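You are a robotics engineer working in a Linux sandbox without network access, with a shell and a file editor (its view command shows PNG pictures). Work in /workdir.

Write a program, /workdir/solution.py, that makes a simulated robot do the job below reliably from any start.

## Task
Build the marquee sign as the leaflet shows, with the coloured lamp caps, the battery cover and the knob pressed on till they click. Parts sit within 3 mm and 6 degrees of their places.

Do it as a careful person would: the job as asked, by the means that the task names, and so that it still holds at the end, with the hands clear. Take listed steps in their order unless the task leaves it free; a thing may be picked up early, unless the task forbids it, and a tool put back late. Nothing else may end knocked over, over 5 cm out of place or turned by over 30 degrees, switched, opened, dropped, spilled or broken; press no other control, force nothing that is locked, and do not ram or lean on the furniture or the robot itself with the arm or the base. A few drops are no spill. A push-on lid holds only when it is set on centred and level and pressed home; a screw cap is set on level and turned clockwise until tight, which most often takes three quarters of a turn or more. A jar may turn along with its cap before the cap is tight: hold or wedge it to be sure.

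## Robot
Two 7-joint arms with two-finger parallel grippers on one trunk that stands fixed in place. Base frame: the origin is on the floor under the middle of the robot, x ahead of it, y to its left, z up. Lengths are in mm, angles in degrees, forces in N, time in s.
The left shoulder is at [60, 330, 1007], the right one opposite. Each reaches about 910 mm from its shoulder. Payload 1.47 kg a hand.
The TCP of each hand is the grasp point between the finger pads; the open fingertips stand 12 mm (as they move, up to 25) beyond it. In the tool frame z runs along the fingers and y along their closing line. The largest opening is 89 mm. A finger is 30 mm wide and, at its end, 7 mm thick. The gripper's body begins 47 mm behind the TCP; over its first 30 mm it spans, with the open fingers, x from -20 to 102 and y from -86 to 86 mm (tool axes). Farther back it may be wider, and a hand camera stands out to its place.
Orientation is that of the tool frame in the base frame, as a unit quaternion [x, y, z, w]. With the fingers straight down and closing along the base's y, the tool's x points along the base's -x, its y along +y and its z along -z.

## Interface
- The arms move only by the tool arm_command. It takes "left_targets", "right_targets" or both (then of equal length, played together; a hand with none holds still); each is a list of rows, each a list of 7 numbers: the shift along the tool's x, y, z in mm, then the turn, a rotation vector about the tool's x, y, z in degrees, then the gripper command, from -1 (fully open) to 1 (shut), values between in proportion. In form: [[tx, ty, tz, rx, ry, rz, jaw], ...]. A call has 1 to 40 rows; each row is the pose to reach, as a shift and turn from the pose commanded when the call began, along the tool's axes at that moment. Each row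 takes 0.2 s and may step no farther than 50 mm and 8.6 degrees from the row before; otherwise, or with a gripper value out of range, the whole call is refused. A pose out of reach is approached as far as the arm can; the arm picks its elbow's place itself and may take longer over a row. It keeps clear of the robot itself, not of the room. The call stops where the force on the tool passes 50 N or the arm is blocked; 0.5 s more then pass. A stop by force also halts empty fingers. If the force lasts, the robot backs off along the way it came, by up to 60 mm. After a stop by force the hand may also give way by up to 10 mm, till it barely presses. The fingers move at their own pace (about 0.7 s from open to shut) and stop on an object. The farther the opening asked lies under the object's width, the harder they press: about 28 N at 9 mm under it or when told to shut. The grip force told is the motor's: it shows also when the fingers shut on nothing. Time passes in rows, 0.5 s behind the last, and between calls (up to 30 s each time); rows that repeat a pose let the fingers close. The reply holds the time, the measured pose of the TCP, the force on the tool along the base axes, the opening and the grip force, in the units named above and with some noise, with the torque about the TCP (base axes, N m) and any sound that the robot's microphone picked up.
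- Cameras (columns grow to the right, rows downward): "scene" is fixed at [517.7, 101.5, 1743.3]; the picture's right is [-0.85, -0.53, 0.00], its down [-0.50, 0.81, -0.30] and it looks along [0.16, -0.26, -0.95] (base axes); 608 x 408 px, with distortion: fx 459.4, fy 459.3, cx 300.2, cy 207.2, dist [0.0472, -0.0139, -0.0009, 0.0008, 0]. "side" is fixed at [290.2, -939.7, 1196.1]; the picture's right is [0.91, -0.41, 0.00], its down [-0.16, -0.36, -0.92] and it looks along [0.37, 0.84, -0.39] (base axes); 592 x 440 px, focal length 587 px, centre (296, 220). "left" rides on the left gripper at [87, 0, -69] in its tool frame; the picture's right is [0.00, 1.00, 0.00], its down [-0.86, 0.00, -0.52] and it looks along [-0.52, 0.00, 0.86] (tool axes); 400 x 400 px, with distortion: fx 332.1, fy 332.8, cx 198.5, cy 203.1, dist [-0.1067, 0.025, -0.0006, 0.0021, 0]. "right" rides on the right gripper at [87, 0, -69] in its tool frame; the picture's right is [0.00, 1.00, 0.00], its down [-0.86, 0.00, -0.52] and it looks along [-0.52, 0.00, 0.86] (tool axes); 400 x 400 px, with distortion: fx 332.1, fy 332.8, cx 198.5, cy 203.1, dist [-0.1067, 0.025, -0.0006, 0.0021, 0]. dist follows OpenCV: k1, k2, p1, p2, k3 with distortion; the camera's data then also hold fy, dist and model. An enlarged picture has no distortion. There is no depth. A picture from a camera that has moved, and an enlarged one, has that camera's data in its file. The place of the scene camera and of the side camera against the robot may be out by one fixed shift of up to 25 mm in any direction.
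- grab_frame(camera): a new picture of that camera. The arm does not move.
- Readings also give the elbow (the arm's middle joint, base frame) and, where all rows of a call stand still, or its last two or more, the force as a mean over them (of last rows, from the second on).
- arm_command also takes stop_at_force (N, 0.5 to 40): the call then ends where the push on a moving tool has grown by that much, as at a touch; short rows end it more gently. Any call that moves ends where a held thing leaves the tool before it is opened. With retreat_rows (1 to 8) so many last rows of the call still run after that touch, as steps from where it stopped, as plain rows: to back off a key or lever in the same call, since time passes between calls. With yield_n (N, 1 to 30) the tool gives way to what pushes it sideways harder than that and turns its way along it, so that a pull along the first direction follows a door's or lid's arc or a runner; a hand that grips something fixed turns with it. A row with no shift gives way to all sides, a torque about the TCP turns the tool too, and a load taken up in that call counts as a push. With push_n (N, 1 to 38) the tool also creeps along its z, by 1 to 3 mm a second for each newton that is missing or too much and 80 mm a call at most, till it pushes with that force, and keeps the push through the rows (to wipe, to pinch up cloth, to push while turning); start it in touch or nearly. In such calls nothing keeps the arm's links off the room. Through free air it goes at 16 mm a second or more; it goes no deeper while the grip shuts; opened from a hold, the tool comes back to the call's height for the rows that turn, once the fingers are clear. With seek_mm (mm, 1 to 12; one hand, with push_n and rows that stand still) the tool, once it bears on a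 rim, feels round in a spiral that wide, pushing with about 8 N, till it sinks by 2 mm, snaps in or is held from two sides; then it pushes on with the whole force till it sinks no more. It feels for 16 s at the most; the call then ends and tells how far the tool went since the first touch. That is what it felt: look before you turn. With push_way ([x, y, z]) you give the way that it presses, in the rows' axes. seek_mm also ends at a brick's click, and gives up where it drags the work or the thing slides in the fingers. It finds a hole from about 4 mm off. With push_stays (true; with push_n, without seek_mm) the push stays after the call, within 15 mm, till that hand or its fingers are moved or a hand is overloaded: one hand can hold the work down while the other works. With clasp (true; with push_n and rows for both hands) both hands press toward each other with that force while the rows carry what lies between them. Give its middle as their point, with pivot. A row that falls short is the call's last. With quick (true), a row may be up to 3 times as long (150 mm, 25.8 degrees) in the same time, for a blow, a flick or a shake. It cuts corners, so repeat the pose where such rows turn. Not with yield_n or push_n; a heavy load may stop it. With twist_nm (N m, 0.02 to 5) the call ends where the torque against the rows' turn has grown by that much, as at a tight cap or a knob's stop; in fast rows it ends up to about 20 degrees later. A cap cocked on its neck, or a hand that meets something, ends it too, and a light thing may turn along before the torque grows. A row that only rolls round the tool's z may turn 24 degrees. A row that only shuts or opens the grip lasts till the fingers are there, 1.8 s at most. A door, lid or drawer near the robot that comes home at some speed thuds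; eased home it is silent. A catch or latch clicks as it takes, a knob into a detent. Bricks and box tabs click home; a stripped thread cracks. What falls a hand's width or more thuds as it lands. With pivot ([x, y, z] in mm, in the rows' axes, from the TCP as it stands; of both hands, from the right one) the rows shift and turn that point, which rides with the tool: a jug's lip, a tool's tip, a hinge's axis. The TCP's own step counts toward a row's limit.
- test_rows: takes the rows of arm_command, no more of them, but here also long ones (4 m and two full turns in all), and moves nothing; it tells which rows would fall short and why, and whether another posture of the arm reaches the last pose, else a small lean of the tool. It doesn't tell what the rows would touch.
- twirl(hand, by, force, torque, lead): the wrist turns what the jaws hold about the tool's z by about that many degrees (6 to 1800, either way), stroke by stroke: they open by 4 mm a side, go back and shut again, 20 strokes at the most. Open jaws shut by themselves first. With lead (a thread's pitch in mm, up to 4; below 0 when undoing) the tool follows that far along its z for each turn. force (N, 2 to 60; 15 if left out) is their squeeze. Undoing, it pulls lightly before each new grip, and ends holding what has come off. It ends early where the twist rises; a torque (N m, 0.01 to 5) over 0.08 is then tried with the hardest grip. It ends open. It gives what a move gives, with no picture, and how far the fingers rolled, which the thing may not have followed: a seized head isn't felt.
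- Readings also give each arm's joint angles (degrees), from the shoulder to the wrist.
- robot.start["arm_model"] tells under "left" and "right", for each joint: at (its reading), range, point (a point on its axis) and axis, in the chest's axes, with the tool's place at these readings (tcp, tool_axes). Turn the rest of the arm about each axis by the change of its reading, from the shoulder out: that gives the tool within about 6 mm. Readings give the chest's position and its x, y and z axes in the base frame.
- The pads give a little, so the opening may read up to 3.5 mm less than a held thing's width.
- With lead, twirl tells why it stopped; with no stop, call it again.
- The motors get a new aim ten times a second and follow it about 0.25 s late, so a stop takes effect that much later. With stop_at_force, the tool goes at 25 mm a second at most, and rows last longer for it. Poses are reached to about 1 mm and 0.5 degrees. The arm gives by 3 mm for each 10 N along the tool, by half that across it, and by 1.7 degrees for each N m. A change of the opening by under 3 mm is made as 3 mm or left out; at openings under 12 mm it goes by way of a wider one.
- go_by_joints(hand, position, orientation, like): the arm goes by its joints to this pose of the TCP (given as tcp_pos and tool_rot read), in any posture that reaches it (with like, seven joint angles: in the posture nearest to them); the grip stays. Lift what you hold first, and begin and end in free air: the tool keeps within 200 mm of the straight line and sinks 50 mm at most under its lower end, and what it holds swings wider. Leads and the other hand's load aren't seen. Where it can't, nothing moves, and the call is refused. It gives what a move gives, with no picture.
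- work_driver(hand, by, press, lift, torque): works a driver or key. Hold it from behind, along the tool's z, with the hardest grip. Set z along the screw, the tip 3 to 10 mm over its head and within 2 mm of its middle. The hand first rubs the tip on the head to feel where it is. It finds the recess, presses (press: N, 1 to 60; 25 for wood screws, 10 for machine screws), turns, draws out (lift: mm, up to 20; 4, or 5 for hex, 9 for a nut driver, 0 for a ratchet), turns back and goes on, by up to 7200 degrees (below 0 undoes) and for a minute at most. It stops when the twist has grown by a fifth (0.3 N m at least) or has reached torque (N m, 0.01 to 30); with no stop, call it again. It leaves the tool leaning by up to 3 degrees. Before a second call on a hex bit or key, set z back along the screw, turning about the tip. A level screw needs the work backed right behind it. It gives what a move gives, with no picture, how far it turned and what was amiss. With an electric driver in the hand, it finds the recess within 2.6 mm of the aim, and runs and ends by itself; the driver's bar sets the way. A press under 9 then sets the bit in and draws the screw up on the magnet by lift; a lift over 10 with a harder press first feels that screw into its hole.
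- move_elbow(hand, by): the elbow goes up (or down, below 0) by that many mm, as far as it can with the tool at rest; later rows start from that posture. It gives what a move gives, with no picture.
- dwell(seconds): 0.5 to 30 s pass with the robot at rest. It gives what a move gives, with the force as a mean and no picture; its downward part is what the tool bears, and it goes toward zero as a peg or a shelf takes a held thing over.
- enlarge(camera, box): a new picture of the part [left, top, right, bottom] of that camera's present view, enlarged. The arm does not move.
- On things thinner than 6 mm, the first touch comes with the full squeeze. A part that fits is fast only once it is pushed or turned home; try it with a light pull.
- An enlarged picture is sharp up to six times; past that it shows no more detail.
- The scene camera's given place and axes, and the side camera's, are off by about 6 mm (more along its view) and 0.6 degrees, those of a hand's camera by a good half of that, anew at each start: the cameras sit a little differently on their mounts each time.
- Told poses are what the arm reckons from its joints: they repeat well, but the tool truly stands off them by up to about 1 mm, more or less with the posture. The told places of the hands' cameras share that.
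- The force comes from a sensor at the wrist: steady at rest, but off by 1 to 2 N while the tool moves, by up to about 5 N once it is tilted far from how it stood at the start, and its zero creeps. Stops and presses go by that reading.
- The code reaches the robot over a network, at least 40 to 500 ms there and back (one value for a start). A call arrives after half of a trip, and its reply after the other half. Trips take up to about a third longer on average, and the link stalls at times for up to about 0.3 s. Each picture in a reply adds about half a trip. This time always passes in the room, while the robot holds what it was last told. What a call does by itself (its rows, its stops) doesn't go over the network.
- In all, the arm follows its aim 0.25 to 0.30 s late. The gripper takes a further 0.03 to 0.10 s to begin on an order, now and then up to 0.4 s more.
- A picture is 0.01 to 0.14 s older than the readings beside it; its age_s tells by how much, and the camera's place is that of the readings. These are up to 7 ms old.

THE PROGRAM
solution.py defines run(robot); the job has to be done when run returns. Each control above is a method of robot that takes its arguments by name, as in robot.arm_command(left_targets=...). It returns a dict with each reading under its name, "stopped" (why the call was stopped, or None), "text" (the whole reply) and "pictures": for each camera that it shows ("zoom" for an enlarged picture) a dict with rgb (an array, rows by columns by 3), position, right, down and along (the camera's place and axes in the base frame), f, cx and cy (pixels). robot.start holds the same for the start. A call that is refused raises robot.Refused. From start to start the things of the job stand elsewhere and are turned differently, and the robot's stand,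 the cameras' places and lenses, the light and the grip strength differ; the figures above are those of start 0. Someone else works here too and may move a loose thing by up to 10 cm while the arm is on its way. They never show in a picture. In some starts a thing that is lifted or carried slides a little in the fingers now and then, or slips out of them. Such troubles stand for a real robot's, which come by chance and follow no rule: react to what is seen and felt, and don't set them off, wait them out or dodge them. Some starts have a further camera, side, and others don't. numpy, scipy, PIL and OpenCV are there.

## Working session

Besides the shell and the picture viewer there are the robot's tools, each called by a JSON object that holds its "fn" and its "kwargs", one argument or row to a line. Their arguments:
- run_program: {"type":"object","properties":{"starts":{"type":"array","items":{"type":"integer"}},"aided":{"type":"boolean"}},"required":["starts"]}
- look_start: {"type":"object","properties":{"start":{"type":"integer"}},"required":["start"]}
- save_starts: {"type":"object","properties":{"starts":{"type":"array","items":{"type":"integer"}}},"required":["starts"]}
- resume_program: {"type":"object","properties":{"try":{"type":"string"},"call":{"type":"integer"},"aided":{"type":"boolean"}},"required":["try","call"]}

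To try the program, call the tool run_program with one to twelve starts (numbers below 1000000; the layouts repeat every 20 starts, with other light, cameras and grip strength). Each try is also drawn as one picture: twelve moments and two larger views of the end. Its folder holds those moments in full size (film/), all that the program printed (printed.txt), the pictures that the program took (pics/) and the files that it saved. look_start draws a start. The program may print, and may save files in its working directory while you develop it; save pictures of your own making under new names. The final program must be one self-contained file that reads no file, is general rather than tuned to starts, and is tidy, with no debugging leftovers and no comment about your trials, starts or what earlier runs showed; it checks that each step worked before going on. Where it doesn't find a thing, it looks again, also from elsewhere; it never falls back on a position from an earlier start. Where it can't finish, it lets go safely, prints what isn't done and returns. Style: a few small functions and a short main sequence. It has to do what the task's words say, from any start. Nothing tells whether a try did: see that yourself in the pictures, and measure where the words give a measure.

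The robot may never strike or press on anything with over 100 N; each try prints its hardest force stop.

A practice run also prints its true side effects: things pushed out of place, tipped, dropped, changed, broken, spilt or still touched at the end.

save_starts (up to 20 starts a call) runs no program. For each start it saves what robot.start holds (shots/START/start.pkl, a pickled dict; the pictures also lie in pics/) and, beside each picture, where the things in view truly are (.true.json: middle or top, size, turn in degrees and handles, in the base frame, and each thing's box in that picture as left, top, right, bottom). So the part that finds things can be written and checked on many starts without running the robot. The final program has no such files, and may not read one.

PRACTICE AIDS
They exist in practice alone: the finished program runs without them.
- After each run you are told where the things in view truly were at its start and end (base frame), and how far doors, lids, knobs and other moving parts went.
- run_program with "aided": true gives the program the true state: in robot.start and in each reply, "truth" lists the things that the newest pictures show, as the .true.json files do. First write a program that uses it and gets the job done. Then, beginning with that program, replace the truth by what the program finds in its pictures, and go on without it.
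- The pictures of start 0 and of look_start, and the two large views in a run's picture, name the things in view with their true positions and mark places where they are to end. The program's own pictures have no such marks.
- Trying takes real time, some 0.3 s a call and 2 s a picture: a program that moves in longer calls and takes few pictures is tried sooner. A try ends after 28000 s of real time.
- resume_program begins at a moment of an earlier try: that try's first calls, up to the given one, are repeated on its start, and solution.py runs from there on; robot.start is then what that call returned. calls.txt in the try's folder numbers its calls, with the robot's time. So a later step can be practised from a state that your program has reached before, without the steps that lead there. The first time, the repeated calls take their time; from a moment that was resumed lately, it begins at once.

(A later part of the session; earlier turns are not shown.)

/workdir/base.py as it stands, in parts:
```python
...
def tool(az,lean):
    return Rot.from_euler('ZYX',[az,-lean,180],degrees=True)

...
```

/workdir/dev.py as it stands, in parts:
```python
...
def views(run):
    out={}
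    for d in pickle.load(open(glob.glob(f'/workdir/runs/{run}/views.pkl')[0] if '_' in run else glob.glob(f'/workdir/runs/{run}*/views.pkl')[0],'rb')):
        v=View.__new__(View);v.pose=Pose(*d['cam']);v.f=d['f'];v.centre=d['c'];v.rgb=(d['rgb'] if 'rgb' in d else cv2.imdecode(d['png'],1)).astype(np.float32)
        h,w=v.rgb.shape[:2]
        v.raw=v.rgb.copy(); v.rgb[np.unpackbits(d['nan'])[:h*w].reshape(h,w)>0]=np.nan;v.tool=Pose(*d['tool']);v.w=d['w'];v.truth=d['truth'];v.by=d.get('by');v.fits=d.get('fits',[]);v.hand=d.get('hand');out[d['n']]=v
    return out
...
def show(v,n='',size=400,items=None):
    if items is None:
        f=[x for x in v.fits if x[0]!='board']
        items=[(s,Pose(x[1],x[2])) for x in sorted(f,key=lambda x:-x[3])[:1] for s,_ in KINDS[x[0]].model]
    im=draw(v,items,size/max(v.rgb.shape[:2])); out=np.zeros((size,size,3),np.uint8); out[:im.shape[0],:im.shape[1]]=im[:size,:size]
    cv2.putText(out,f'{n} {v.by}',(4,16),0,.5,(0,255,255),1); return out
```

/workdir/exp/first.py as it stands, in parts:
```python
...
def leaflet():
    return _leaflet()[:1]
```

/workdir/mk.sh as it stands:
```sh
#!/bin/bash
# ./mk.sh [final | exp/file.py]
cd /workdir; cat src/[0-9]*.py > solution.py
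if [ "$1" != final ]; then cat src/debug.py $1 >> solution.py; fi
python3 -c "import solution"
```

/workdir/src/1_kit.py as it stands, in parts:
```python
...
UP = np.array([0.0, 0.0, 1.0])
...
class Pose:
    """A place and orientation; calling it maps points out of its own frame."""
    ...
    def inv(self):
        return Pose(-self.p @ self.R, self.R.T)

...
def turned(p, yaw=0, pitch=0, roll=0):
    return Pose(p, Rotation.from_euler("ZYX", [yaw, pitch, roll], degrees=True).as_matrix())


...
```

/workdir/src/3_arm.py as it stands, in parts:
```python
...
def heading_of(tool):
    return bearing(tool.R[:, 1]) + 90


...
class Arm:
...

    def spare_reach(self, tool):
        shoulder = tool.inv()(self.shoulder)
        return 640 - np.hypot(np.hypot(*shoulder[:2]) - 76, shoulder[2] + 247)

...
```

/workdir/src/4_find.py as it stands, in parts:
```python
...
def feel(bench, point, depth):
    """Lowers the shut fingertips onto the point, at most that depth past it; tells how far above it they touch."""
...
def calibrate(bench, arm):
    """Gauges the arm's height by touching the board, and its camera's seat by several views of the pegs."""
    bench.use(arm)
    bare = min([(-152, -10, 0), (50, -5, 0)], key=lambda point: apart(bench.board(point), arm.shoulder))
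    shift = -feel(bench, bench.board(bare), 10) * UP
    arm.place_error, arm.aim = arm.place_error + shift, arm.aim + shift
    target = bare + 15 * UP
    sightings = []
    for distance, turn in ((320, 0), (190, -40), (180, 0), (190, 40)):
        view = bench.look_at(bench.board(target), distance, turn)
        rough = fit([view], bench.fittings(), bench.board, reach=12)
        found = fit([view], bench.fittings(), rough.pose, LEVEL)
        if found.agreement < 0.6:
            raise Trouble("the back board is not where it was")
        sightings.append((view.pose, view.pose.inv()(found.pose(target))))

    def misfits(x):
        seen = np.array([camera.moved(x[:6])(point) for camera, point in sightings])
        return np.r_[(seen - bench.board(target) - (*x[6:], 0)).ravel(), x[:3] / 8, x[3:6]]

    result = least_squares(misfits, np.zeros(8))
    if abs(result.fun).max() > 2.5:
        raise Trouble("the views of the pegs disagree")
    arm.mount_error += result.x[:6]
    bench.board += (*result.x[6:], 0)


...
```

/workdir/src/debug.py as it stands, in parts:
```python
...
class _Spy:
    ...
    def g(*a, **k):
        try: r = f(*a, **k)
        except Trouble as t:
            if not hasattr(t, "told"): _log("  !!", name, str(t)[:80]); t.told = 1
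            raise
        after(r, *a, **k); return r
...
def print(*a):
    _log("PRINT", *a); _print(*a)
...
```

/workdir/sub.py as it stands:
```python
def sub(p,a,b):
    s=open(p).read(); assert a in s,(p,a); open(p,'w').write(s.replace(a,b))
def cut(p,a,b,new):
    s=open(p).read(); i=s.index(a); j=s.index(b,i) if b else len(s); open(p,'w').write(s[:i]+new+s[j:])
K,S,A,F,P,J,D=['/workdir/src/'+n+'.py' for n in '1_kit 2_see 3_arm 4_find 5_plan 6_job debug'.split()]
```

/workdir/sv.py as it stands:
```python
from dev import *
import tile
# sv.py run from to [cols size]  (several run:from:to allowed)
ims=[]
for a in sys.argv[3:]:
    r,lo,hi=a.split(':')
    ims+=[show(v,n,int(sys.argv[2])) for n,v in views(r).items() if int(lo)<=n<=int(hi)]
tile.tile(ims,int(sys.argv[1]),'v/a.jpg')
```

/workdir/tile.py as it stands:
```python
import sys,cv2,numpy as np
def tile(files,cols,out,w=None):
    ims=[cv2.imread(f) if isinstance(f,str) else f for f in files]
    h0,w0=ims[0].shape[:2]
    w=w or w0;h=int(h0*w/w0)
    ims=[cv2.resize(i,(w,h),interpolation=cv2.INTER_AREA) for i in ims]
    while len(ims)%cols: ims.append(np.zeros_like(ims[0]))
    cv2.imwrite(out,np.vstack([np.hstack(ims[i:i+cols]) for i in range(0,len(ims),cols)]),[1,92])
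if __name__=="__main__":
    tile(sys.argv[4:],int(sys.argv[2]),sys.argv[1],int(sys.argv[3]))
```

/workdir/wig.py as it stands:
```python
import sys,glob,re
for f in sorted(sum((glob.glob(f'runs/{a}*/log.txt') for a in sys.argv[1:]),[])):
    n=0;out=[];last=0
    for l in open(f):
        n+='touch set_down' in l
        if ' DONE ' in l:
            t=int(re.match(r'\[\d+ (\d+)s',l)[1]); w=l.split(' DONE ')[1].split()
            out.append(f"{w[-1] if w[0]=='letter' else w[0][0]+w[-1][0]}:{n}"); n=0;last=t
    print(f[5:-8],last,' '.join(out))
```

```bash
cd /workdir; grep -v "survey\|locate" runs/014_start7/log.txt | cut -c1-170; ./mk.sh exp/drops.py
```

```text
[4 10s]    fit find_board board [762.7, -176.4, 769.5] yaw -90.2 tilt 0.0 ag 0.97 ev 348 d [0.5, 1.0, -3.8] 
[4 10s] board [762.7, -176.4, 769.5] yaw -90.2 tilt 0.0
[10 23s]    touch feel [757.8, -226.2, 795.6] above aim 11.2 [-1.3, 0.5, 0.4] 0.0
[10 23s]    feel -2.8
[19 36s] calib right 2.8 [2.68, -0.34, 2.54, 0.05, 0.14, 0.0] [764.5, -179.9, 769.5] yaw -90.2 tilt 0.0
[29 61s]    touch feel [754.9, -28.4, 792.5] above aim 8.1 [0.2, -0.3, 0.7] 0.0
[29 61s]    feel -5.9
[38 74s] calib left 5.9 [-2.32, 1.94, -2.33, -0.2, 0.08, -0.0] [762.4, -180.5, 769.5] yaw -90.2 tilt 0.0
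[45 87s]    fit righted letter R [796.4, -483.8, 749.5] yaw -90.2 tilt 0.0 ag 0.89 ev 199 d [-0.0, -0.0, 0.0] [('letter r', 795.0, -484.0, 752.0, -90.0, 0)]
[45 87s] letter R FOUND [796.4, -483.8, 749.5] yaw -90.2 tilt 0.0 [('letter r', 795.0, -484.0, 752.0, -90.0, 0)]
[45 87s]    plan seatings ('right', '[754.6, -447.7, 780.1] h -0 l 42')
[48 94s]    fit pick letter R [796.4, -484.2, 749.5] yaw -90.2 tilt 0.0 ag 0.98 ev 127 d [0.0, -0.4, 0.0] [('letter r', 795.0, -484.0, 752.0, -90.0, 0)]
[52 102s]    picked 24.1
[54 105s]    fit align letter R [726.3, -241.4, 824.8] yaw -90.4 tilt 0.1 ag 0.97 ev 99 d [1.0, 0.1, 0.6] [('letter r', 725.0, -242.0, 827.0, -90.0, 1)]
[54 105s]    fit align board [764.6, -179.2, 769.5] yaw -90.2 tilt 0.0 ag 0.91 ev 93 d [2.2, 1.2, 0.0] 
[57 113s]    touch set_down [722.1, -204.1, 799.9] above aim 4.9 [-1.4, 0.7, 0.0] 24.1
[58 115s]    released [722.2, -204.1, 800.0] h 0 l 42 [27.0, 42.0, -10.0, 110.0, 34.0, -13.0, -14.0]
[62 123s]    touch feel [764.8, -235.0, 814.4] above aim 15.0 [-1.2, 0.4, 0.4] 0.0
[62 123s]    feel 0.0
[62 123s] DONE letter R
[66 131s] PRINT The sign is built.
[66 131s] wall 162 from 15:08:40 cpu 4 views 17
```

```bash
cd /workdir; cat > e.py <<'EOF'
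from sub import *
sub(F,'''    shift = -feel(bench, bench.board(bare), 10) * UP
    arm.place_error, arm.aim = arm.place_error + shift, arm.aim + shift
''','''    arm.correct(-feel(bench, bench.board(bare), 10) * UP)
''')
sub(F,'''    bench.board += (*result.x[6:], 0)
''','''    arm.correct(-np.r_[result.x[6:], 0])
''')
sub(F,'''"""Gauges the arm's height by touching the board, and its camera's seat by several views of the pegs."""''','''"""Gauges the arm and its camera against the board: by a touch, and by several views of the pegs."""''')
sub(A,'''    def spare_reach''','''    def correct(self, shift):
        """From now on, takes the whole arm to stand that far from where it is told to."""
        self.place_error, self.shoulder = self.place_error + shift, self.shoulder + shift
        self.pose, self.aim = self.pose + shift, self.aim + shift

    def spare_reach''')
EOF
python3 e.py; ./mk.sh exp/drops.py
```

```text
(no output)
```

{"fn": "run_program", "kwargs": {
  "starts": [7,8,11,12,13,14,15,16],
  "aided": true
}}

```text
start 7: the program ran to its end; ended at 1330 s after 729 calls; force stops 1, the hardest at 50 N; side effects: none; picture: runs/015_start7/film.png
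truly, at the start (base frame, mm): walnut back board middle [763.0, -180.0, 766.0], turned -90.0 degrees; letter b middle [795.0, 119.0, 752.0], turned -90.0 degrees; letter a middle [627.0, 120.0, 752.0], turned -90.0 degrees; letter r middle [795.0, -484.0, 752.0], turned -90.0 degrees; battery pack middle [660.0, -445.0, 753.0], turned -90.0 degrees; yellow lamp cap middle [571.0, 0.0, 756.0], turned -90.0 degrees; yellow lamp cap middle [571.0, -300.0, 756.0], turned -90.0 degrees; yellow lamp cap middle [627.0, -210.0, 756.0], turned -90.0 degrees; yellow lamp cap middle [571.0, -120.0, 756.0], turned -90.0 degrees; yellow lamp cap middle [627.0, -30.0, 756.0], turned -90.0 degrees; green lamp cap middle [627.0, -330.0, 756.0], turned -90.0 degrees; green lamp cap middle [571.0, -240.0, 756.0], turned -90.0 degrees; green lamp cap middle [627.0, -150.0, 756.0], turned -90.0 degrees; green lamp cap middle [571.0, -60.0, 756.0], turned -90.0 degrees; blue lamp cap middle [571.0, -360.0, 756.0], turned -90.0 degrees; blue lamp cap middle [627.0, -270.0, 756.0], turned -90.0 degrees
truly, at the end (base frame, mm): walnut back board middle [762.0, -181.0, 766.0], turned -90.0 degrees; letter b middle [762.0, -29.0, 772.0], turned -90.0 degrees; letter a middle [761.0, -133.0, 772.0], turned -90.0 degrees; letter r middle [762.0, -242.0, 772.0], turned -90.0 degrees; battery pack middle [794.0, -344.0, 773.0], turned -90.0 degrees; yellow lamp cap middle [762.0, 5.0, 793.0], turned -86.0 degrees; yellow lamp cap middle [734.0, -61.0, 793.0], turned -65.0 degrees; yellow lamp cap middle [790.0, -57.0, 793.0], turned -83.0 degrees; yellow lamp cap middle [709.0, 5.0, 793.0], turned -103.0 degrees; yellow lamp cap middle [815.0, 5.0, 793.0], turned -87.0 degrees; green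 lamp cap middle [709.0, -168.0, 793.0], turned -65.0 degrees; green lamp cap middle [709.0, -97.0, 793.0], turned -67.0 degrees; green lamp cap middle [812.0, -132.0, 793.0], turned -94.0 degrees; green lamp cap middle [738.0, -132.0, 793.0], turned -94.0 degrees; blue lamp cap middle [709.0, -268.0, 793.0], turned -69.0 degrees; blue lamp cap middle [815.0, -205.0, 793.0], turned -101.0 degrees
[]

start 8: the program ran to its end; ended at 987 s after 677 calls; force stops 0; side effects: none; picture: runs/015_start8/film.png
truly, at the start (base frame, mm): walnut back board middle [763.0, -180.0, 766.0], turned -90.0 degrees; letter b middle [795.0, 119.0, 752.0], turned -90.0 degrees; letter a middle [627.0, 120.0, 752.0], turned -90.0 degrees; letter r middle [795.0, -484.0, 752.0], turned -90.0 degrees; battery pack middle [660.0, -445.0, 753.0], turned -90.0 degrees; yellow lamp cap middle [571.0, 0.0, 756.0], turned -90.0 degrees; yellow lamp cap middle [571.0, -300.0, 756.0], turned -90.0 degrees; yellow lamp cap middle [627.0, -210.0, 756.0], turned -90.0 degrees; yellow lamp cap middle [571.0, -120.0, 756.0], turned -90.0 degrees; yellow lamp cap middle [627.0, -30.0, 756.0], turned -90.0 degrees; green lamp cap middle [627.0, -330.0, 756.0], turned -90.0 degrees; green lamp cap middle [571.0, -240.0, 756.0], turned -90.0 degrees; green lamp cap middle [627.0, -150.0, 756.0], turned -90.0 degrees; green lamp cap middle [571.0, -60.0, 756.0], turned -90.0 degrees; blue lamp cap middle [571.0, -360.0, 756.0], turned -90.0 degrees; blue lamp cap middle [627.0, -270.0, 756.0], turned -90.0 degrees
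truly, at the end (base frame, mm): walnut back board middle [763.0, -180.0, 766.0], turned -90.0 degrees; letter b middle [763.0, -28.0, 772.0], turned -90.0 degrees; letter a middle [763.0, -132.0, 772.0], turned -90.0 degrees; letter r middle [763.0, -240.0, 772.0], turned -90.0 degrees; battery pack middle [794.0, -342.0, 773.0], turned -90.0 degrees; yellow lamp cap middle [763.0, 6.0, 793.0], turned -82.0 degrees; yellow lamp cap middle [710.0, 6.0, 793.0], turned -71.0 degrees; yellow lamp cap middle [735.0, -60.0, 793.0], turned -140.0 degrees; yellow lamp cap middle [791.0, -56.0, 793.0], turned -75.0 degrees; yellow lamp cap middle [816.0, 5.0, 793.0], turned -82.0 degrees; green lamp cap middle [710.0, -167.0, 793.0], turned -65.0 degrees; green lamp cap middle [710.0, -96.0, 793.0], turned -64.0 degrees; green lamp cap middle [813.0, -132.0, 793.0], turned -92.0 degrees; green lamp cap middle [739.0, -131.0, 793.0], turned -104.0 degrees; blue lamp cap middle [709.0, -268.0, 793.0], turned -88.0 degrees; blue lamp cap middle [816.0, -205.0, 793.0], turned -94.0 degrees
[]

start 11: the program ran to its end; ended at 365 s after 227 calls; force stops 0; side effects: none; picture: runs/015_start11/film.png
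truly, at the start (base frame, mm): walnut back board middle [763.0, -180.0, 766.0], turned -90.0 degrees; letter b middle [795.0, 119.0, 752.0], turned -90.0 degrees; letter a middle [627.0, 120.0, 752.0], turned -90.0 degrees; letter r middle [795.0, -484.0, 752.0], turned -90.0 degrees; battery pack middle [660.0, -445.0, 753.0], turned -90.0 degrees; yellow lamp cap middle [571.0, 0.0, 756.0], turned -90.0 degrees; yellow lamp cap middle [571.0, -300.0, 756.0], turned -90.0 degrees; yellow lamp cap middle [627.0, -210.0, 756.0], turned -90.0 degrees; yellow lamp cap middle [571.0, -120.0, 756.0], turned -90.0 degrees; yellow lamp cap middle [627.0, -30.0, 756.0], turned -90.0 degrees; green lamp cap middle [627.0, -330.0, 756.0], turned -90.0 degrees; green lamp cap middle [571.0, -240.0, 756.0], turned -90.0 degrees; green lamp cap middle [627.0, -150.0, 756.0], turned -90.0 degrees; green lamp cap middle [571.0, -60.0, 756.0], turned -90.0 degrees; blue lamp cap middle [571.0, -360.0, 756.0], turned -90.0 degrees; blue lamp cap middle [627.0, -270.0, 756.0], turned -90.0 degrees
truly, at the end (base frame, mm): walnut back board middle [763.0, -180.0, 766.0], turned -90.0 degrees; letter b middle [740.0, 2.0, 772.0], turned -86.0 degrees; letter a middle [762.0, -131.0, 772.0], turned -90.0 degrees; letter r middle [763.0, -240.0, 772.0], turned -90.0 degrees; battery pack middle [660.0, -445.0, 753.0], turned -90.0 degrees; yellow lamp cap middle [571.0, 0.0, 756.0], turned -90.0 degrees; yellow lamp cap middle [571.0, -300.0, 756.0], turned -90.0 degrees; yellow lamp cap middle [627.0, -210.0, 756.0], turned -90.0 degrees; yellow lamp cap middle [571.0, -120.0, 756.0], turned -90.0 degrees; yellow lamp cap middle [627.0, -30.0, 756.0], turned -90.0 degrees;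 green lamp cap middle [627.0, -330.0, 756.0], turned -90.0 degrees; green lamp cap middle [571.0, -240.0, 756.0], turned -90.0 degrees; green lamp cap middle [627.0, -150.0, 756.0], turned -90.0 degrees; green lamp cap middle [571.0, -60.0, 756.0], turned -90.0 degrees; blue lamp cap middle [571.0, -360.0, 756.0], turned -90.0 degrees; blue lamp cap middle [627.0, -270.0, 756.0], turned -90.0 degrees
Giving up: the fingers met something
FAILED letter B
['letter B', 'yellow cap 1', 'yellow cap 2', 'yellow cap 3', 'yellow cap 4', 'yellow cap 5', 'green cap 1', 'green cap 2', 'green cap 3', 'green cap 4', 'blue cap 1', 'blue cap 2', 'blue cap 3', 'blue cap 4', 'battery pack', 'battery cover', 'knob']

start 12: the program ran to its end; ended at 1053 s after 630 calls; force stops 0; side effects: none; picture: runs/015_start12/film.png
truly, at the start (base frame, mm): walnut back board middle [763.0, -180.0, 766.0], turned -90.0 degrees; letter b middle [795.0, 119.0, 752.0], turned -90.0 degrees; letter a middle [627.0, 120.0, 752.0], turned -90.0 degrees; letter r middle [795.0, -484.0, 752.0], turned -90.0 degrees; battery pack middle [660.0, -445.0, 753.0], turned -90.0 degrees; yellow lamp cap middle [571.0, 0.0, 756.0], turned -90.0 degrees; yellow lamp cap middle [571.0, -300.0, 756.0], turned -90.0 degrees; yellow lamp cap middle [627.0, -210.0, 756.0], turned -90.0 degrees; yellow lamp cap middle [571.0, -120.0, 756.0], turned -90.0 degrees; yellow lamp cap middle [627.0, -30.0, 756.0], turned -90.0 degrees; green lamp cap middle [627.0, -330.0, 756.0], turned -90.0 degrees; green lamp cap middle [571.0, -240.0, 756.0], turned -90.0 degrees; green lamp cap middle [627.0, -150.0, 756.0], turned -90.0 degrees; green lamp cap middle [571.0, -60.0, 756.0], turned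 -90.0 degrees; blue lamp cap middle [571.0, -360.0, 756.0], turned -90.0 degrees; blue lamp cap middle [627.0, -270.0, 756.0], turned -90.0 degrees
truly, at the end (base frame, mm): walnut back board middle [762.0, -180.0, 766.0], turned -90.0 degrees; letter b middle [762.0, -27.0, 772.0], turned -90.0 degrees; letter a middle [762.0, -130.0, 772.0], turned -90.0 degrees; letter r middle [762.0, -239.0, 772.0], turned -90.0 degrees; battery pack middle [794.0, -341.0, 773.0], turned -90.0 degrees; yellow lamp cap middle [790.0, -55.0, 793.0], turned -126.0 degrees; yellow lamp cap middle [709.0, 7.0, 793.0], turned -67.0 degrees; yellow lamp cap middle [762.0, 6.0, 793.0], turned -75.0 degrees; yellow lamp cap middle [815.0, 6.0, 793.0], turned -72.0 degrees; yellow lamp cap middle [734.0, -59.0, 793.0], turned -96.0 degrees; green lamp cap middle [709.0, -166.0, 793.0], turned -64.0 degrees; green lamp cap middle [709.0, -95.0, 793.0], turned -64.0 degrees; green lamp cap middle [812.0, -131.0, 793.0], turned -91.0 degrees; green lamp cap middle [738.0, -130.0, 793.0], turned -107.0 degrees; blue lamp cap middle [790.0, -267.0, 793.0], turned -87.0 degrees; blue lamp cap middle [815.0, -204.0, 793.0], turned -90.0 degrees
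[]

start 13: the program ran to its end; ended at 1263 s after 735 calls; force stops 0; side effects: none; picture: runs/015_start13/film.png
truly, at the start (base frame, mm): walnut back board middle [763.0, -180.0, 766.0], turned -90.0 degrees; letter b middle [795.0, 119.0, 752.0], turned -90.0 degrees; letter a middle [627.0, 120.0, 752.0], turned -90.0 degrees; letter r middle [795.0, -484.0, 752.0], turned -90.0 degrees; battery pack middle [660.0, -445.0, 753.0], turned -90.0 degrees; yellow lamp cap middle [571.0, 0.0, 756.0], turned -90.0 degrees; yellow lamp cap middle [571.0, -300.0, 756.0], turned -90.0 degrees; yellow lamp cap middle [627.0, -210.0, 756.0], turned -90.0 degrees; yellow lamp cap middle [571.0, -120.0, 756.0], turned -90.0 degrees; yellow lamp cap middle [627.0, -30.0, 756.0], turned -90.0 degrees; green lamp cap middle [627.0, -330.0, 756.0], turned -90.0 degrees; green lamp cap middle [571.0, -240.0, 756.0], turned -90.0 degrees; green lamp cap middle [627.0, -150.0, 756.0], turned -90.0 degrees; green lamp cap middle [571.0, -60.0, 756.0], turned -90.0 degrees; blue lamp cap middle [571.0, -360.0, 756.0], turned -90.0 degrees; blue lamp cap middle [627.0, -270.0, 756.0], turned -90.0 degrees
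truly, at the end (base frame, mm): walnut back board middle [759.0, -180.0, 766.0], turned -89.0 degrees; letter b middle [758.0, -28.0, 772.0], turned -89.0 degrees; letter a middle [759.0, -131.0, 772.0], turned -90.0 degrees; letter r middle [760.0, -240.0, 772.0], turned -89.0 degrees; battery pack middle [793.0, -341.0, 773.0], turned -89.0 degrees; yellow lamp cap middle [731.0, -59.0, 793.0], turned -172.0 degrees; yellow lamp cap middle [705.0, 6.0, 793.0], turned -71.0 degrees; yellow lamp cap middle [786.0, -55.0, 793.0], turned -75.0 degrees; yellow lamp cap middle [758.0, 6.0, 793.0], turned -73.0 degrees; yellow lamp cap middle [811.0, 7.0, 793.0], turned -81.0 degrees; green lamp cap middle [706.0, -166.0, 793.0], turned -55.0 degrees; green lamp cap middle [706.0, -96.0, 793.0], turned -65.0 degrees; green lamp cap middle [809.0, -130.0, 793.0], turned -88.0 degrees; green lamp cap middle [735.0, -131.0, 793.0], turned -105.0 degrees; blue lamp cap middle [707.0, -267.0, 793.0], turned -86.0 degrees; blue lamp cap middle [813.0, -203.0, 793.0], turned -88.0 degrees
[]

start 14: the program ran to its end; ended at 1061 s after 687 calls; force stops 0; side effects: none; picture: runs/015_start14/film.png
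truly, at the start (base frame, mm): walnut back board middle [763.0, -180.0, 766.0], turned -90.0 degrees; letter b middle [795.0, 119.0, 752.0], turned -90.0 degrees; letter a middle [627.0, 120.0, 752.0], turned -90.0 degrees; letter r middle [795.0, -484.0, 752.0], turned -90.0 degrees; battery pack middle [660.0, -445.0, 753.0], turned -90.0 degrees; yellow lamp cap middle [571.0, 0.0, 756.0], turned -90.0 degrees; yellow lamp cap middle [571.0, -300.0, 756.0], turned -90.0 degrees; yellow lamp cap middle [627.0, -210.0, 756.0], turned -90.0 degrees; yellow lamp cap middle [571.0, -120.0, 756.0], turned -90.0 degrees; yellow lamp cap middle [627.0, -30.0, 756.0], turned -90.0 degrees; green lamp cap middle [627.0, -330.0, 756.0], turned -90.0 degrees; green lamp cap middle [571.0, -240.0, 756.0], turned -90.0 degrees; green lamp cap middle [627.0, -150.0, 756.0], turned -90.0 degrees; green lamp cap middle [571.0, -60.0, 756.0], turned -90.0 degrees; blue lamp cap middle [571.0, -360.0, 756.0], turned -90.0 degrees; blue lamp cap middle [627.0, -270.0, 756.0], turned -90.0 degrees
truly, at the end (base frame, mm): walnut back board middle [763.0, -180.0, 766.0], turned -90.0 degrees; letter b middle [764.0, -28.0, 772.0], turned -90.0 degrees; letter a middle [764.0, -131.0, 772.0], turned -90.0 degrees; letter r middle [764.0, -240.0, 772.0], turned -90.0 degrees; battery pack middle [795.0, -342.0, 773.0], turned -90.0 degrees; yellow lamp cap middle [763.0, 6.0, 793.0], turned -110.0 degrees; yellow lamp cap middle [735.0, -59.0, 793.0], turned -73.0 degrees; yellow lamp cap middle [791.0, -55.0, 793.0], turned -76.0 degrees; yellow lamp cap middle [710.0, 6.0, 793.0], turned -82.0 degrees; yellow lamp cap middle [816.0, 6.0, 793.0], turned -80.0 degrees; green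 lamp cap middle [710.0, -166.0, 793.0], turned -62.0 degrees; green lamp cap middle [710.0, -96.0, 793.0], turned -60.0 degrees; green lamp cap middle [813.0, -131.0, 793.0], turned -90.0 degrees; green lamp cap middle [739.0, -131.0, 793.0], turned -105.0 degrees; blue lamp cap middle [710.0, -267.0, 793.0], turned -79.0 degrees; blue lamp cap middle [816.0, -204.0, 793.0], turned -89.0 degrees
[]

start 15: the program ran to its end; ended at 1332 s after 748 calls; force stops 0; side effects: none; picture: runs/015_start15/film.png
truly, at the start (base frame, mm): walnut back board middle [763.0, -180.0, 766.0], turned -90.0 degrees; letter b middle [795.0, 119.0, 752.0], turned -90.0 degrees; letter a middle [627.0, 120.0, 752.0], turned -90.0 degrees; letter r middle [795.0, -484.0, 752.0], turned -90.0 degrees; battery pack middle [660.0, -445.0, 753.0], turned -90.0 degrees; yellow lamp cap middle [571.0, 0.0, 756.0], turned -90.0 degrees; yellow lamp cap middle [571.0, -300.0, 756.0], turned -90.0 degrees; yellow lamp cap middle [627.0, -210.0, 756.0], turned -90.0 degrees; yellow lamp cap middle [571.0, -120.0, 756.0], turned -90.0 degrees; yellow lamp cap middle [627.0, -30.0, 756.0], turned -90.0 degrees; green lamp cap middle [627.0, -330.0, 756.0], turned -90.0 degrees; green lamp cap middle [571.0, -240.0, 756.0], turned -90.0 degrees; green lamp cap middle [627.0, -150.0, 756.0], turned -90.0 degrees; green lamp cap middle [571.0, -60.0, 756.0], turned -90.0 degrees; blue lamp cap middle [571.0, -360.0, 756.0], turned -90.0 degrees; blue lamp cap middle [627.0, -270.0, 756.0], turned -90.0 degrees
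truly, at the end (base frame, mm): walnut back board middle [763.0, -180.0, 766.0], turned -90.0 degrees; letter b middle [763.0, -28.0, 772.0], turned -90.0 degrees; letter a middle [763.0, -131.0, 772.0], turned -90.0 degrees; letter r middle [764.0, -240.0, 772.0], turned -90.0 degrees; battery pack middle [795.0, -342.0, 773.0], turned -90.0 degrees; yellow lamp cap middle [763.0, 6.0, 793.0], turned -84.0 degrees; yellow lamp cap middle [735.0, -60.0, 793.0], turned -7.0 degrees; yellow lamp cap middle [710.0, 6.0, 793.0], turned -77.0 degrees; yellow lamp cap middle [791.0, -56.0, 793.0], turned -81.0 degrees; yellow lamp cap middle [816.0, 6.0, 793.0], turned -83.0 degrees; green lamp cap middle [710.0, -167.0, 793.0], turned -65.0 degrees; green lamp cap middle [710.0, -96.0, 793.0], turned -56.0 degrees; green lamp cap middle [813.0, -131.0, 793.0], turned -88.0 degrees; green lamp cap middle [739.0, -131.0, 793.0], turned -107.0 degrees; blue lamp cap middle [710.0, -267.0, 793.0], turned -89.0 degrees; blue lamp cap middle [816.0, -204.0, 793.0], turned -89.0 degrees
[]

start 16: the program ran to its end; ended at 1288 s after 814 calls; force stops 0; side effects: none; picture: runs/015_start16/film.png
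truly, at the start (base frame, mm): walnut back board middle [763.0, -180.0, 766.0], turned -90.0 degrees; letter b middle [795.0, 119.0, 752.0], turned -90.0 degrees; letter a middle [627.0, 120.0, 752.0], turned -90.0 degrees; letter r middle [795.0, -484.0, 752.0], turned -90.0 degrees; battery pack middle [660.0, -445.0, 753.0], turned -90.0 degrees; yellow lamp cap middle [571.0, 0.0, 756.0], turned -90.0 degrees; yellow lamp cap middle [571.0, -300.0, 756.0], turned -90.0 degrees; yellow lamp cap middle [627.0, -210.0, 756.0], turned -90.0 degrees; yellow lamp cap middle [571.0, -120.0, 756.0], turned -90.0 degrees; yellow lamp cap middle [627.0, -30.0, 756.0], turned -90.0 degrees; green lamp cap middle [627.0, -330.0, 756.0], turned -90.0 degrees; green lamp cap middle [571.0, -240.0, 756.0], turned -90.0 degrees; green lamp cap middle [627.0, -150.0, 756.0], turned -90.0 degrees; green lamp cap middle [571.0, -60.0, 756.0], turned -90.0 degrees; blue lamp cap middle [571.0, -360.0, 756.0], turned -90.0 degrees; blue lamp cap middle [627.0, -270.0, 756.0], turned -90.0 degrees
truly, at the end (base frame, mm): walnut back board middle [764.0, -180.0, 766.0], turned -90.0 degrees; letter b middle [765.0, -27.0, 772.0], turned -90.0 degrees; letter a middle [765.0, -130.0, 772.0], turned -90.0 degrees; letter r middle [765.0, -241.0, 772.0], turned -90.0 degrees; battery pack middle [797.0, -342.0, 773.0], turned -90.0 degrees; yellow lamp cap middle [764.0, 6.0, 793.0], turned -87.0 degrees; yellow lamp cap middle [736.0, -60.0, 793.0], turned -67.0 degrees; yellow lamp cap middle [792.0, -56.0, 793.0], turned -70.0 degrees; yellow lamp cap middle [711.0, 6.0, 793.0], turned -82.0 degrees; yellow lamp cap middle [817.0, 6.0, 793.0], turned -79.0 degrees; green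 lamp cap middle [711.0, -96.0, 793.0], turned -52.0 degrees; green lamp cap middle [711.0, -166.0, 793.0], turned -56.0 degrees; green lamp cap middle [814.0, -131.0, 793.0], turned -92.0 degrees; green lamp cap middle [740.0, -131.0, 793.0], turned -103.0 degrees; blue lamp cap middle [711.0, -267.0, 793.0], turned -86.0 degrees; blue lamp cap middle [817.0, -204.0, 793.0], turned -94.0 degrees
[]
```

```bash
cd /workdir; python3 wig.py 015; cat > ev.py <<'EOF'
import sys,glob,re
for f in sorted(sum((glob.glob(f'runs/{a}*/log.txt') for a in sys.argv[1:]),[])):
    print('==',f[5:-8]); cur=[]
    for l in open(f):
        m=re.match(r'\[(\d+) (\d+)s\] *(.*)',l)
        if not m: continue
        n,t,s=m.groups()
        if s.startswith('DROP'): cur.append(f'{n}:DROP')
        elif s.startswith('!!') and 'dropped' not in s: cur.append(f'{n}:'+' '.join(s.split()[1:])[:40].replace('fit_part it has to be laid down and grip','REGRIP').replace('it is no longer where it was seen','MOVED'))
        elif 'STOPPED' in s: cur.append(f'{n}:SLIP' if 'left the tool' in s else f'{n}:'+s[:70])
        elif ' FOUND ' in s and cur: g=re.search(r'\[(.*?)\] yaw (\S+) tilt (\S+)',s); cur.append('@%d,%d,%d/%.0f'%(*map(float,g[1].split(',')),float(g[3])))
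        elif s.startswith('DONE') or 'FAILED' in s:
            if cur: print('  ',s[5:],'|',' '.join(cur[:14]))
            cur=[]
EOF
python3 ev.py 015
```

```text
015_start11 180 R:1 A:1
015_start12 1046 R:1 A:2 B:1 y1:1 y2:2 y3:1 y4:1 y5:1 g1:1 g2:1 g3:1 g4:1 b1:1 b2:2 b3:1 b4:1 bp:4 bc:4 kk:2
015_start13 1256 R:2 A:4 B:4 y1:3 y2:2 y3:2 y4:3 y5:1 g1:1 g2:2 g3:1 g4:1 b1:1 b2:1 b3:1 b4:1 bp:3 bc:4 kk:1
015_start14 1055 R:1 A:2 B:1 y1:1 y2:1 y3:2 y4:2 y5:1 g1:1 g2:1 g3:1 g4:1 b1:1 b2:1 b3:1 b4:1 bp:1 bc:3 kk:2
015_start15 1323 R:1 A:2 B:1 y1:1 y2:1 y3:1 y4:1 y5:1 g1:1 g2:1 g3:1 g4:1 b1:1 b2:1 b3:1 b4:1 bp:2 bc:1 kk:1
015_start16 1281 R:1 A:2 B:1 y1:2 y2:2 y3:2 y4:2 y5:2 g1:3 g2:1 g3:1 g4:1 b1:1 b2:1 b3:1 b4:1 bp:3 bc:3 kk:4
015_start7 1323 R:1 A:1 B:5 y1:2 y2:2 y3:2 y4:2 y5:2 g1:2 g2:1 g3:2 g4:1 b1:2 b2:2 b3:2 b4:1 bp:2 bc:2 kk:1
015_start8 981 R:1 A:2 B:4 y1:1 y2:2 y3:1 y4:1 y5:1 g1:1 g2:1 g3:1 g4:1 b1:1 b2:2 b3:1 b4:1 bp:1 bc:2 kk:1
== 015_start11
   letter R | 52:DROP @772,-413,757/17
    FAILED letter B | 115:DROP @739,0,763/0 126:pick the fingers met something @739,0,763/0 138:pick the fingers met something @739,0,763/0 150:pick the fingers met something @739,0,763/0 162:pick the fingers met something @739,0,763/0 174:pick the fingers met something @739,0,763/0 186:pick the fingers met something @739,0,763/0
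== 015_start12
   yellow cap 1 | 124:DROP @571,-116,740/0
   yellow cap 3 | 208:STOPPED stopped in row 3 (left hand): the arm was blocked; the command
   green cap 2 | 314:DROP @572,-60,740/0
   battery pack | 513:DROP @657,-435,740/0
   battery cover | 561:DROP @693,-444,740/0
== 015_start13
   letter R | 51:DROP @788,-483,743/0
   letter A | 92:DROP @624,115,745/4
   yellow cap 1 | 189:STOPPED stopped in row 3 (left hand): the arm was blocked; the command
   yellow cap 2 | 204:DROP @569,-123,743/0
   yellow cap 5 | 312:REGRIP @573,-124,760/118 330:REGRIP @556,-128,743/0
   green cap 4 | 466:DROP @650,-265,743/0
   blue cap 2 | 537:DROP @572,-185,743/0
   knob | 705:DROP @642,-390,743/0
== 015_start14
   letter A | 74:DROP @625,119,743/4
   letter B | 114:DROP @796,119,741/0
   yellow cap 1 | 151:DROP @629,-32,741/0 179:STOPPED stopped in row 3 (left hand): the arm was blocked; the command
   yellow cap 2 | 194:DROP @647,5,741/0
   yellow cap 4 | 264:DROP @573,-122,741/0
   green cap 4 | 424:DROP @631,-334,741/0
   blue cap 2 | 490:DROP @704,-241,761/0
   blue cap 3 | 530:DROP @581,-204,741/0
   blue cap 4 | 570:DROP @608,-330,741/0
== 015_start15
   letter R | 51:DROP @771,-385,764/19
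   yellow cap 5 | 246:DROP @659,-157,758/118 267:REGRIP @627,-209,758/120 285:REGRIP @626,-207,758/119 303:REGRIP @637,-197,741/0
   green cap 2 | 375:DROP @681,-125,761/0
   green cap 3 | 416:DROP @663,-135,741/0
   blue cap 2 | 512:DROP @575,-181,741/0
   blue cap 3 | 553:DROP @680,-214,761/0
   battery cover | 656:DROP @715,-414,741/0 669:REGRIP @574,0,741/0
   knob | 717:DROP @660,-360,741/0
== 015_start16
   letter B | 103:DROP @794,120,747/0
   yellow cap 1 | 139:DROP @628,-23,747/0
   yellow cap 3 | 213:DROP @630,-211,747/0
   yellow cap 4 | 256:DROP @568,-120,747/0
   green cap 1 | 333:DROP @630,-152,747/0
   green cap 2 | 379:DROP @592,-133,747/0
   green cap 3 | 422:DROP @625,-330,747/0
   green cap 4 | 463:REGRIP @559,-69,747/0
   blue cap 1 | 509:DROP @782,-212,783/0
   blue cap 3 | 578:DROP @650,-158,747/0
   blue cap 4 | 619:DROP @652,-293,747/0
   battery pack | 660:DROP @759,-335,775/20 673:REGRIP @593,-133,747/0
   battery cover | 722:DROP @693,-455,747/0
   knob | 770:DROP @579,-432,747/0
== 015_start7
   letter R | 52:DROP @774,-419,761/15
   letter B | 114:DROP @795,125,749/0
   yellow cap 1 | 163:DROP @630,-17,749/0
   yellow cap 4 | 268:DROP @643,-25,749/0
   green cap 3 | 401:DROP @570,-229,749/0
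   blue cap 1 | 474:DROP @623,-263,749/0
   blue cap 3 | 552:DROP @628,-86,749/0
   blue cap 4 | 596:DROP @635,-303,749/0
   battery pack | 642:DROP @658,-443,749/0
   knob | 724:STOPPED stopped in row 3 (right hand): the force on the tool passed it
== 015_start8
   letter B | 107:DROP @795,123,744/0
   yellow cap 3 | 211:DROP @571,-118,744/0
   yellow cap 5 | 286:REGRIP @559,3,754/84 304:REGRIP @566,-3,744/0
   blue cap 4 | 546:DROP @572,-360,744/0
   battery cover | 617:DROP @741,-381,764/0
```

```bash
cd /workdir; L(){ awk -v a=$2 -v b=$3 '{n=substr($1,2)+0} n>=a&&n<=b' runs/$1/log.txt | grep -v "survey\|locate" | cut -c1-${4:-175}; echo; }; declare -f L > fn.sh; L 015_start11 116 127; L 015_start12 200 210; L 015_start13 176 191; L 015_start7 715 726; L 015_start16 150 166;  python3 sv.py 3 400 015_start11:118:126
```

```text
[121 207s]    fit righted letter B [739.3, 0.3, 763.2] yaw -85.8 tilt 0.0 ag 0.93 ev 214 d [-0.0, -0.0, 0.0] [('letter b', 740.0, 2.0, 772.0, -86.0, 0)]
[121 207s] letter B FOUND [739.3, 0.3, 763.2] yaw -85.8 tilt 0.0 [('letter b', 740.0, 2.0, 772.0, -86.0, 0)]
[121 207s]    plan seatings ('left', '[758.0, 35.1, 796.6] h 4 l 31')
[124 213s]    fit pick letter B [739.2, 0.3, 763.2] yaw -85.9 tilt 0.0 ag 0.98 ev 79 d [-0.1, -0.1, 0.0] [('letter b', 740.0, 2.0, 772.0, -86.0, 0)]
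[126 216s]    touch pick [758.3, 34.5, 804.3] above aim 7.7 [0.8, 0.0, 0.9] 32.8
[126 216s]   !! pick the fingers met something

[203 368s]    touch feel [790.8, -52.4, 830.8] above aim 9.9 [0.8, -0.3, 0.6] 0.0
[203 368s]    feel 0.9
[208 375s]    heard snap [-0.5, 0.3, 2.2]
[208 375s]    STOPPED stopped in row 3 (left hand): the arm was blocked; the commanded pose is now the measured one [788.8, -54.7, 832.1]
[209 377s] DONE yellow cap 3

[176 346s]    touch set_down [810.6, 2.8, 818.1] above aim 11.0 [2.9, -0.5, 1.6] 24.2
[179 352s]    touch set_down [810.4, 2.9, 812.6] above aim 5.5 [1.3, 0.2, 1.6] 24.2
[180 353s]    released [809.7, 2.2, 812.2] h -21 l 31 [19.0, 65.0, 8.0, 54.0, -14.0, 31.0, 10.0]
[184 360s]    touch feel [813.2, 1.3, 834.1] above aim 10.2 [0.3, -0.4, 1.9] 0.0
[184 360s]    feel 1.2
[189 368s]    heard snap [-0.8, -0.1, 3.1]
[189 368s]    STOPPED stopped in row 3 (left hand): the arm was blocked; the commanded pose is now the measured one [813.1, 6.0, 832.8]
[190 369s] DONE yellow cap 1

[715 1307s]    touch set_down [709.4, -339.9, 806.1] above aim 5.7 [-0.2, 0.8, 0.5] 27.7
[716 1308s]    released [709.4, -339.9, 806.1] h -1 l 31 [-2.0, 34.0, 0.0, 113.0, -2.0, 2.0, 2.0]
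[720 1315s]    touch feel [711.9, -340.3, 822.3] above aim 10.5 [-0.6, 0.7, 0.7] 0.0
[720 1315s]    feel 1.5
[724 1322s]    heard snap [-1.7, 0.9, 1.6]
[724 1322s]    STOPPED stopped in row 3 (right hand): the force on the tool passed its limit at 50 N (the readings are from after the stop); the commanded pose is now the meas
[725 1323s] DONE knob

[152 269s]    picked 23.6
[154 271s]    fit align board [781.1, 15.6, 822.4] yaw 20.3 tilt 0.2 ag 0.42 ev -8 d [-1.0, -1.6, 0.0] 
[154 271s]    fit align board [761.3, -181.5, 767.8] yaw -89.8 tilt 0.0 ag 0.81 ev 68 d [-0.5, -0.1, 0.0] 
[157 276s]    touch set_down [812.7, 5.7, 822.0] above aim 11.0 [0.9, -0.3, 1.0] 23.6
[160 282s]    touch set_down [812.3, 5.1, 816.1] above aim 5.1 [-1.0, -2.1, 0.9] 23.6
[161 284s]    released [812.8, 5.8, 816.0] h -19 l 31 [16.0, 68.0, 14.0, 50.0, -23.0, 33.0, 15.0]
[165 290s]    touch feel [813.8, 3.6, 838.2] above aim 10.1 [0.5, 0.2, 1.3] 0.0
[165 290s]    feel 1.1
```

View /workdir/v/a.jpg

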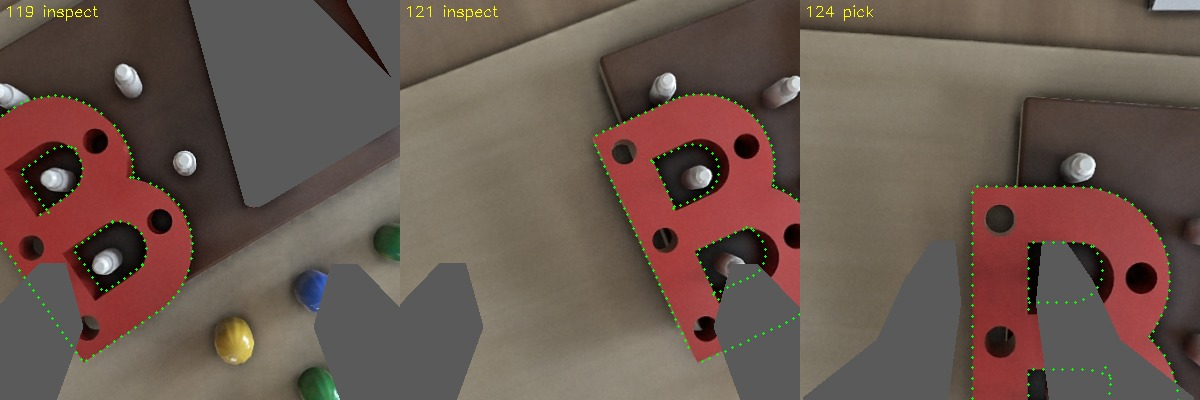

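```bash
cd /workdir; cat > t9.py <<'EOF'
from dev import *
import tile
ims=[]
P=leaflet()
for s in (7,8,12,13,14,15,16):
    r=f'015_start{s}'; st=pickle.load(open(f'runs/{r}/states.pkl','rb')); rows={}
    print(s,[l.split('calib')[1][:58] for l in open(f'runs/{r}/log.txt') if '] calib' in l])
    for n,v in views(r).items():
        if v.by!='align': continue
        i=len([x for x in st if x['n']<n])-1; k=P[i].kind; h=Pose(*v.fits[0][1:3]); ax=turned(v.tool.p,heading_of(v.tool))
        rows.setdefault((v.hand[0],P[i].name.rstrip('12345 ') if k.small else 'L'),[]).append([*ax.inv()(h.p),v.fits[0][3]])
        if i in(3,9,17) and s in (16,13,7,15) and len(ims)<12:
            v.rgb=v.raw; ims.append(show(v,n,1200,[(k.shape,h)])[700:1100,400:800])
    print('    ',' '.join(f"{k[0]}/{k[1][-8:]} x{np.mean(a,0)[0]:.1f} y{np.mean(a,0)[1]:.1f} a{np.min(a,0)[3]:.2f}|" for k,a in rows.items() if k[1]!='L'))
tile.tile(ims,6,'v/a.jpg')
EOF
python3 t9.py
```

```text
7 [' right 2.8 [2.55, -0.68, 2.54, -0.01, 0.22, -0.0] [762.7, ', ' left 5.8 [-2.16, 1.83, -2.39, -0.23, 0.06, 0.0] [762.7, -']
     l/llow cap x2.3 y0.7 a0.81| r/reen cap x2.8 y-0.1 a0.77| r/blue cap x2.8 y-0.0 a0.71| r/ery pack x2.8 y-0.0 a0.90| r/ry cover x3.4 y-0.9 a0.57| r/knob x2.4 y-0.1 a0.53|
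8 [' right 0.9 [3.23, -0.68, 0.14, -0.35, -0.35, 0.01] [763.8,', ' left 0.7 [-0.59, 2.29, 2.08, -0.19, -0.18, -0.0] [763.8, ']
     l/llow cap x1.4 y0.2 a0.73| r/llow cap x2.3 y-0.6 a0.79| r/reen cap x3.0 y-0.3 a0.69| r/blue cap x2.9 y-0.4 a0.77| r/ery pack x1.8 y-0.4 a0.90| r/ry cover x2.3 y-1.6 a0.63| r/knob x1.7 y-0.4 a0.69|
12 [' right -2.9 [4.78, 2.27, -2.72, 0.09, 0.03, -0.0] [762.4, ', ' left -2.6 [-3.52, 2.18, -6.88, 0.29, -0.01, -0.0] [762.4,']
     l/llow cap x2.6 y-0.6 a0.83| r/llow cap x2.8 y-0.8 a0.73| r/reen cap x2.3 y-0.8 a0.62| r/blue cap x2.3 y-0.9 a0.60| r/ery pack x1.5 y-0.7 a0.97| r/ry cover x2.8 y-1.9 a0.69| r/knob x2.2 y-0.6 a0.48|
13 [' right 0.5 [-0.94, -2.09, 0.08, 0.05, -0.31, 0.0] [760.7, ', ' left 0.2 [2.08, 5.83, -3.39, 0.26, -0.51, -0.0] [760.7, -']
     l/llow cap x3.4 y-0.0 a0.81| r/llow cap x3.0 y-0.2 a0.75| r/reen cap x4.4 y-0.1 a0.69| r/blue cap x2.9 y-0.3 a0.71| r/ery pack x2.7 y-0.2 a0.90| r/ry cover x3.6 y-1.2 a0.57| r/knob x2.2 y-0.2 a0.61|
14 [' right -2.7 [-3.8, 0.82, -3.17, 0.02, -0.08, 0.0] [765.0, ', ' left -2.7 [2.01, 1.06, -1.39, 0.01, 0.0, 0.0] [765.0, -18']
     l/llow cap x1.6 y-0.6 a0.75| r/reen cap x1.5 y-0.4 a0.60| r/blue cap x1.5 y-0.3 a0.75| r/ery pack x1.5 y-0.3 a0.96| r/ry cover x2.0 y-1.6 a0.71| r/knob x1.2 y-0.4 a0.62|
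15 [' right -1.9 [-3.14, 3.69, -1.71, 0.01, 0.01, 0.0] [767.1, ', ' left -1.8 [-0.96, -1.06, -4.07, -0.02, 0.07, 0.0] [767.1,']
     l/llow cap x2.6 y-0.6 a0.81| r/llow cap x1.8 y-0.5 a0.90| r/reen cap x3.2 y-0.4 a0.69| r/blue cap x1.5 y-0.3 a0.81| r/ery pack x2.1 y-0.5 a0.97| r/ry cover x1.1 y-0.8 a0.64| r/knob x6.6 y-0.2 a0.62|
16 [' right 3.6 [0.1, -0.65, 3.89, 0.06, -0.09, 0.0] [761.6, -1', ' left 6.0 [2.28, 1.2, -5.95, -0.01, 0.23, 0.0] [761.6, -18']
     l/llow cap x1.3 y-0.8 a0.42| r/reen cap x1.0 y-0.2 a0.71| r/blue cap x3.5 y-0.2 a0.69| r/ery pack x0.6 y-0.1 a0.86| r/ry cover x1.4 y-1.3 a0.59| r/knob x0.1 y-0.1 a0.55|
```

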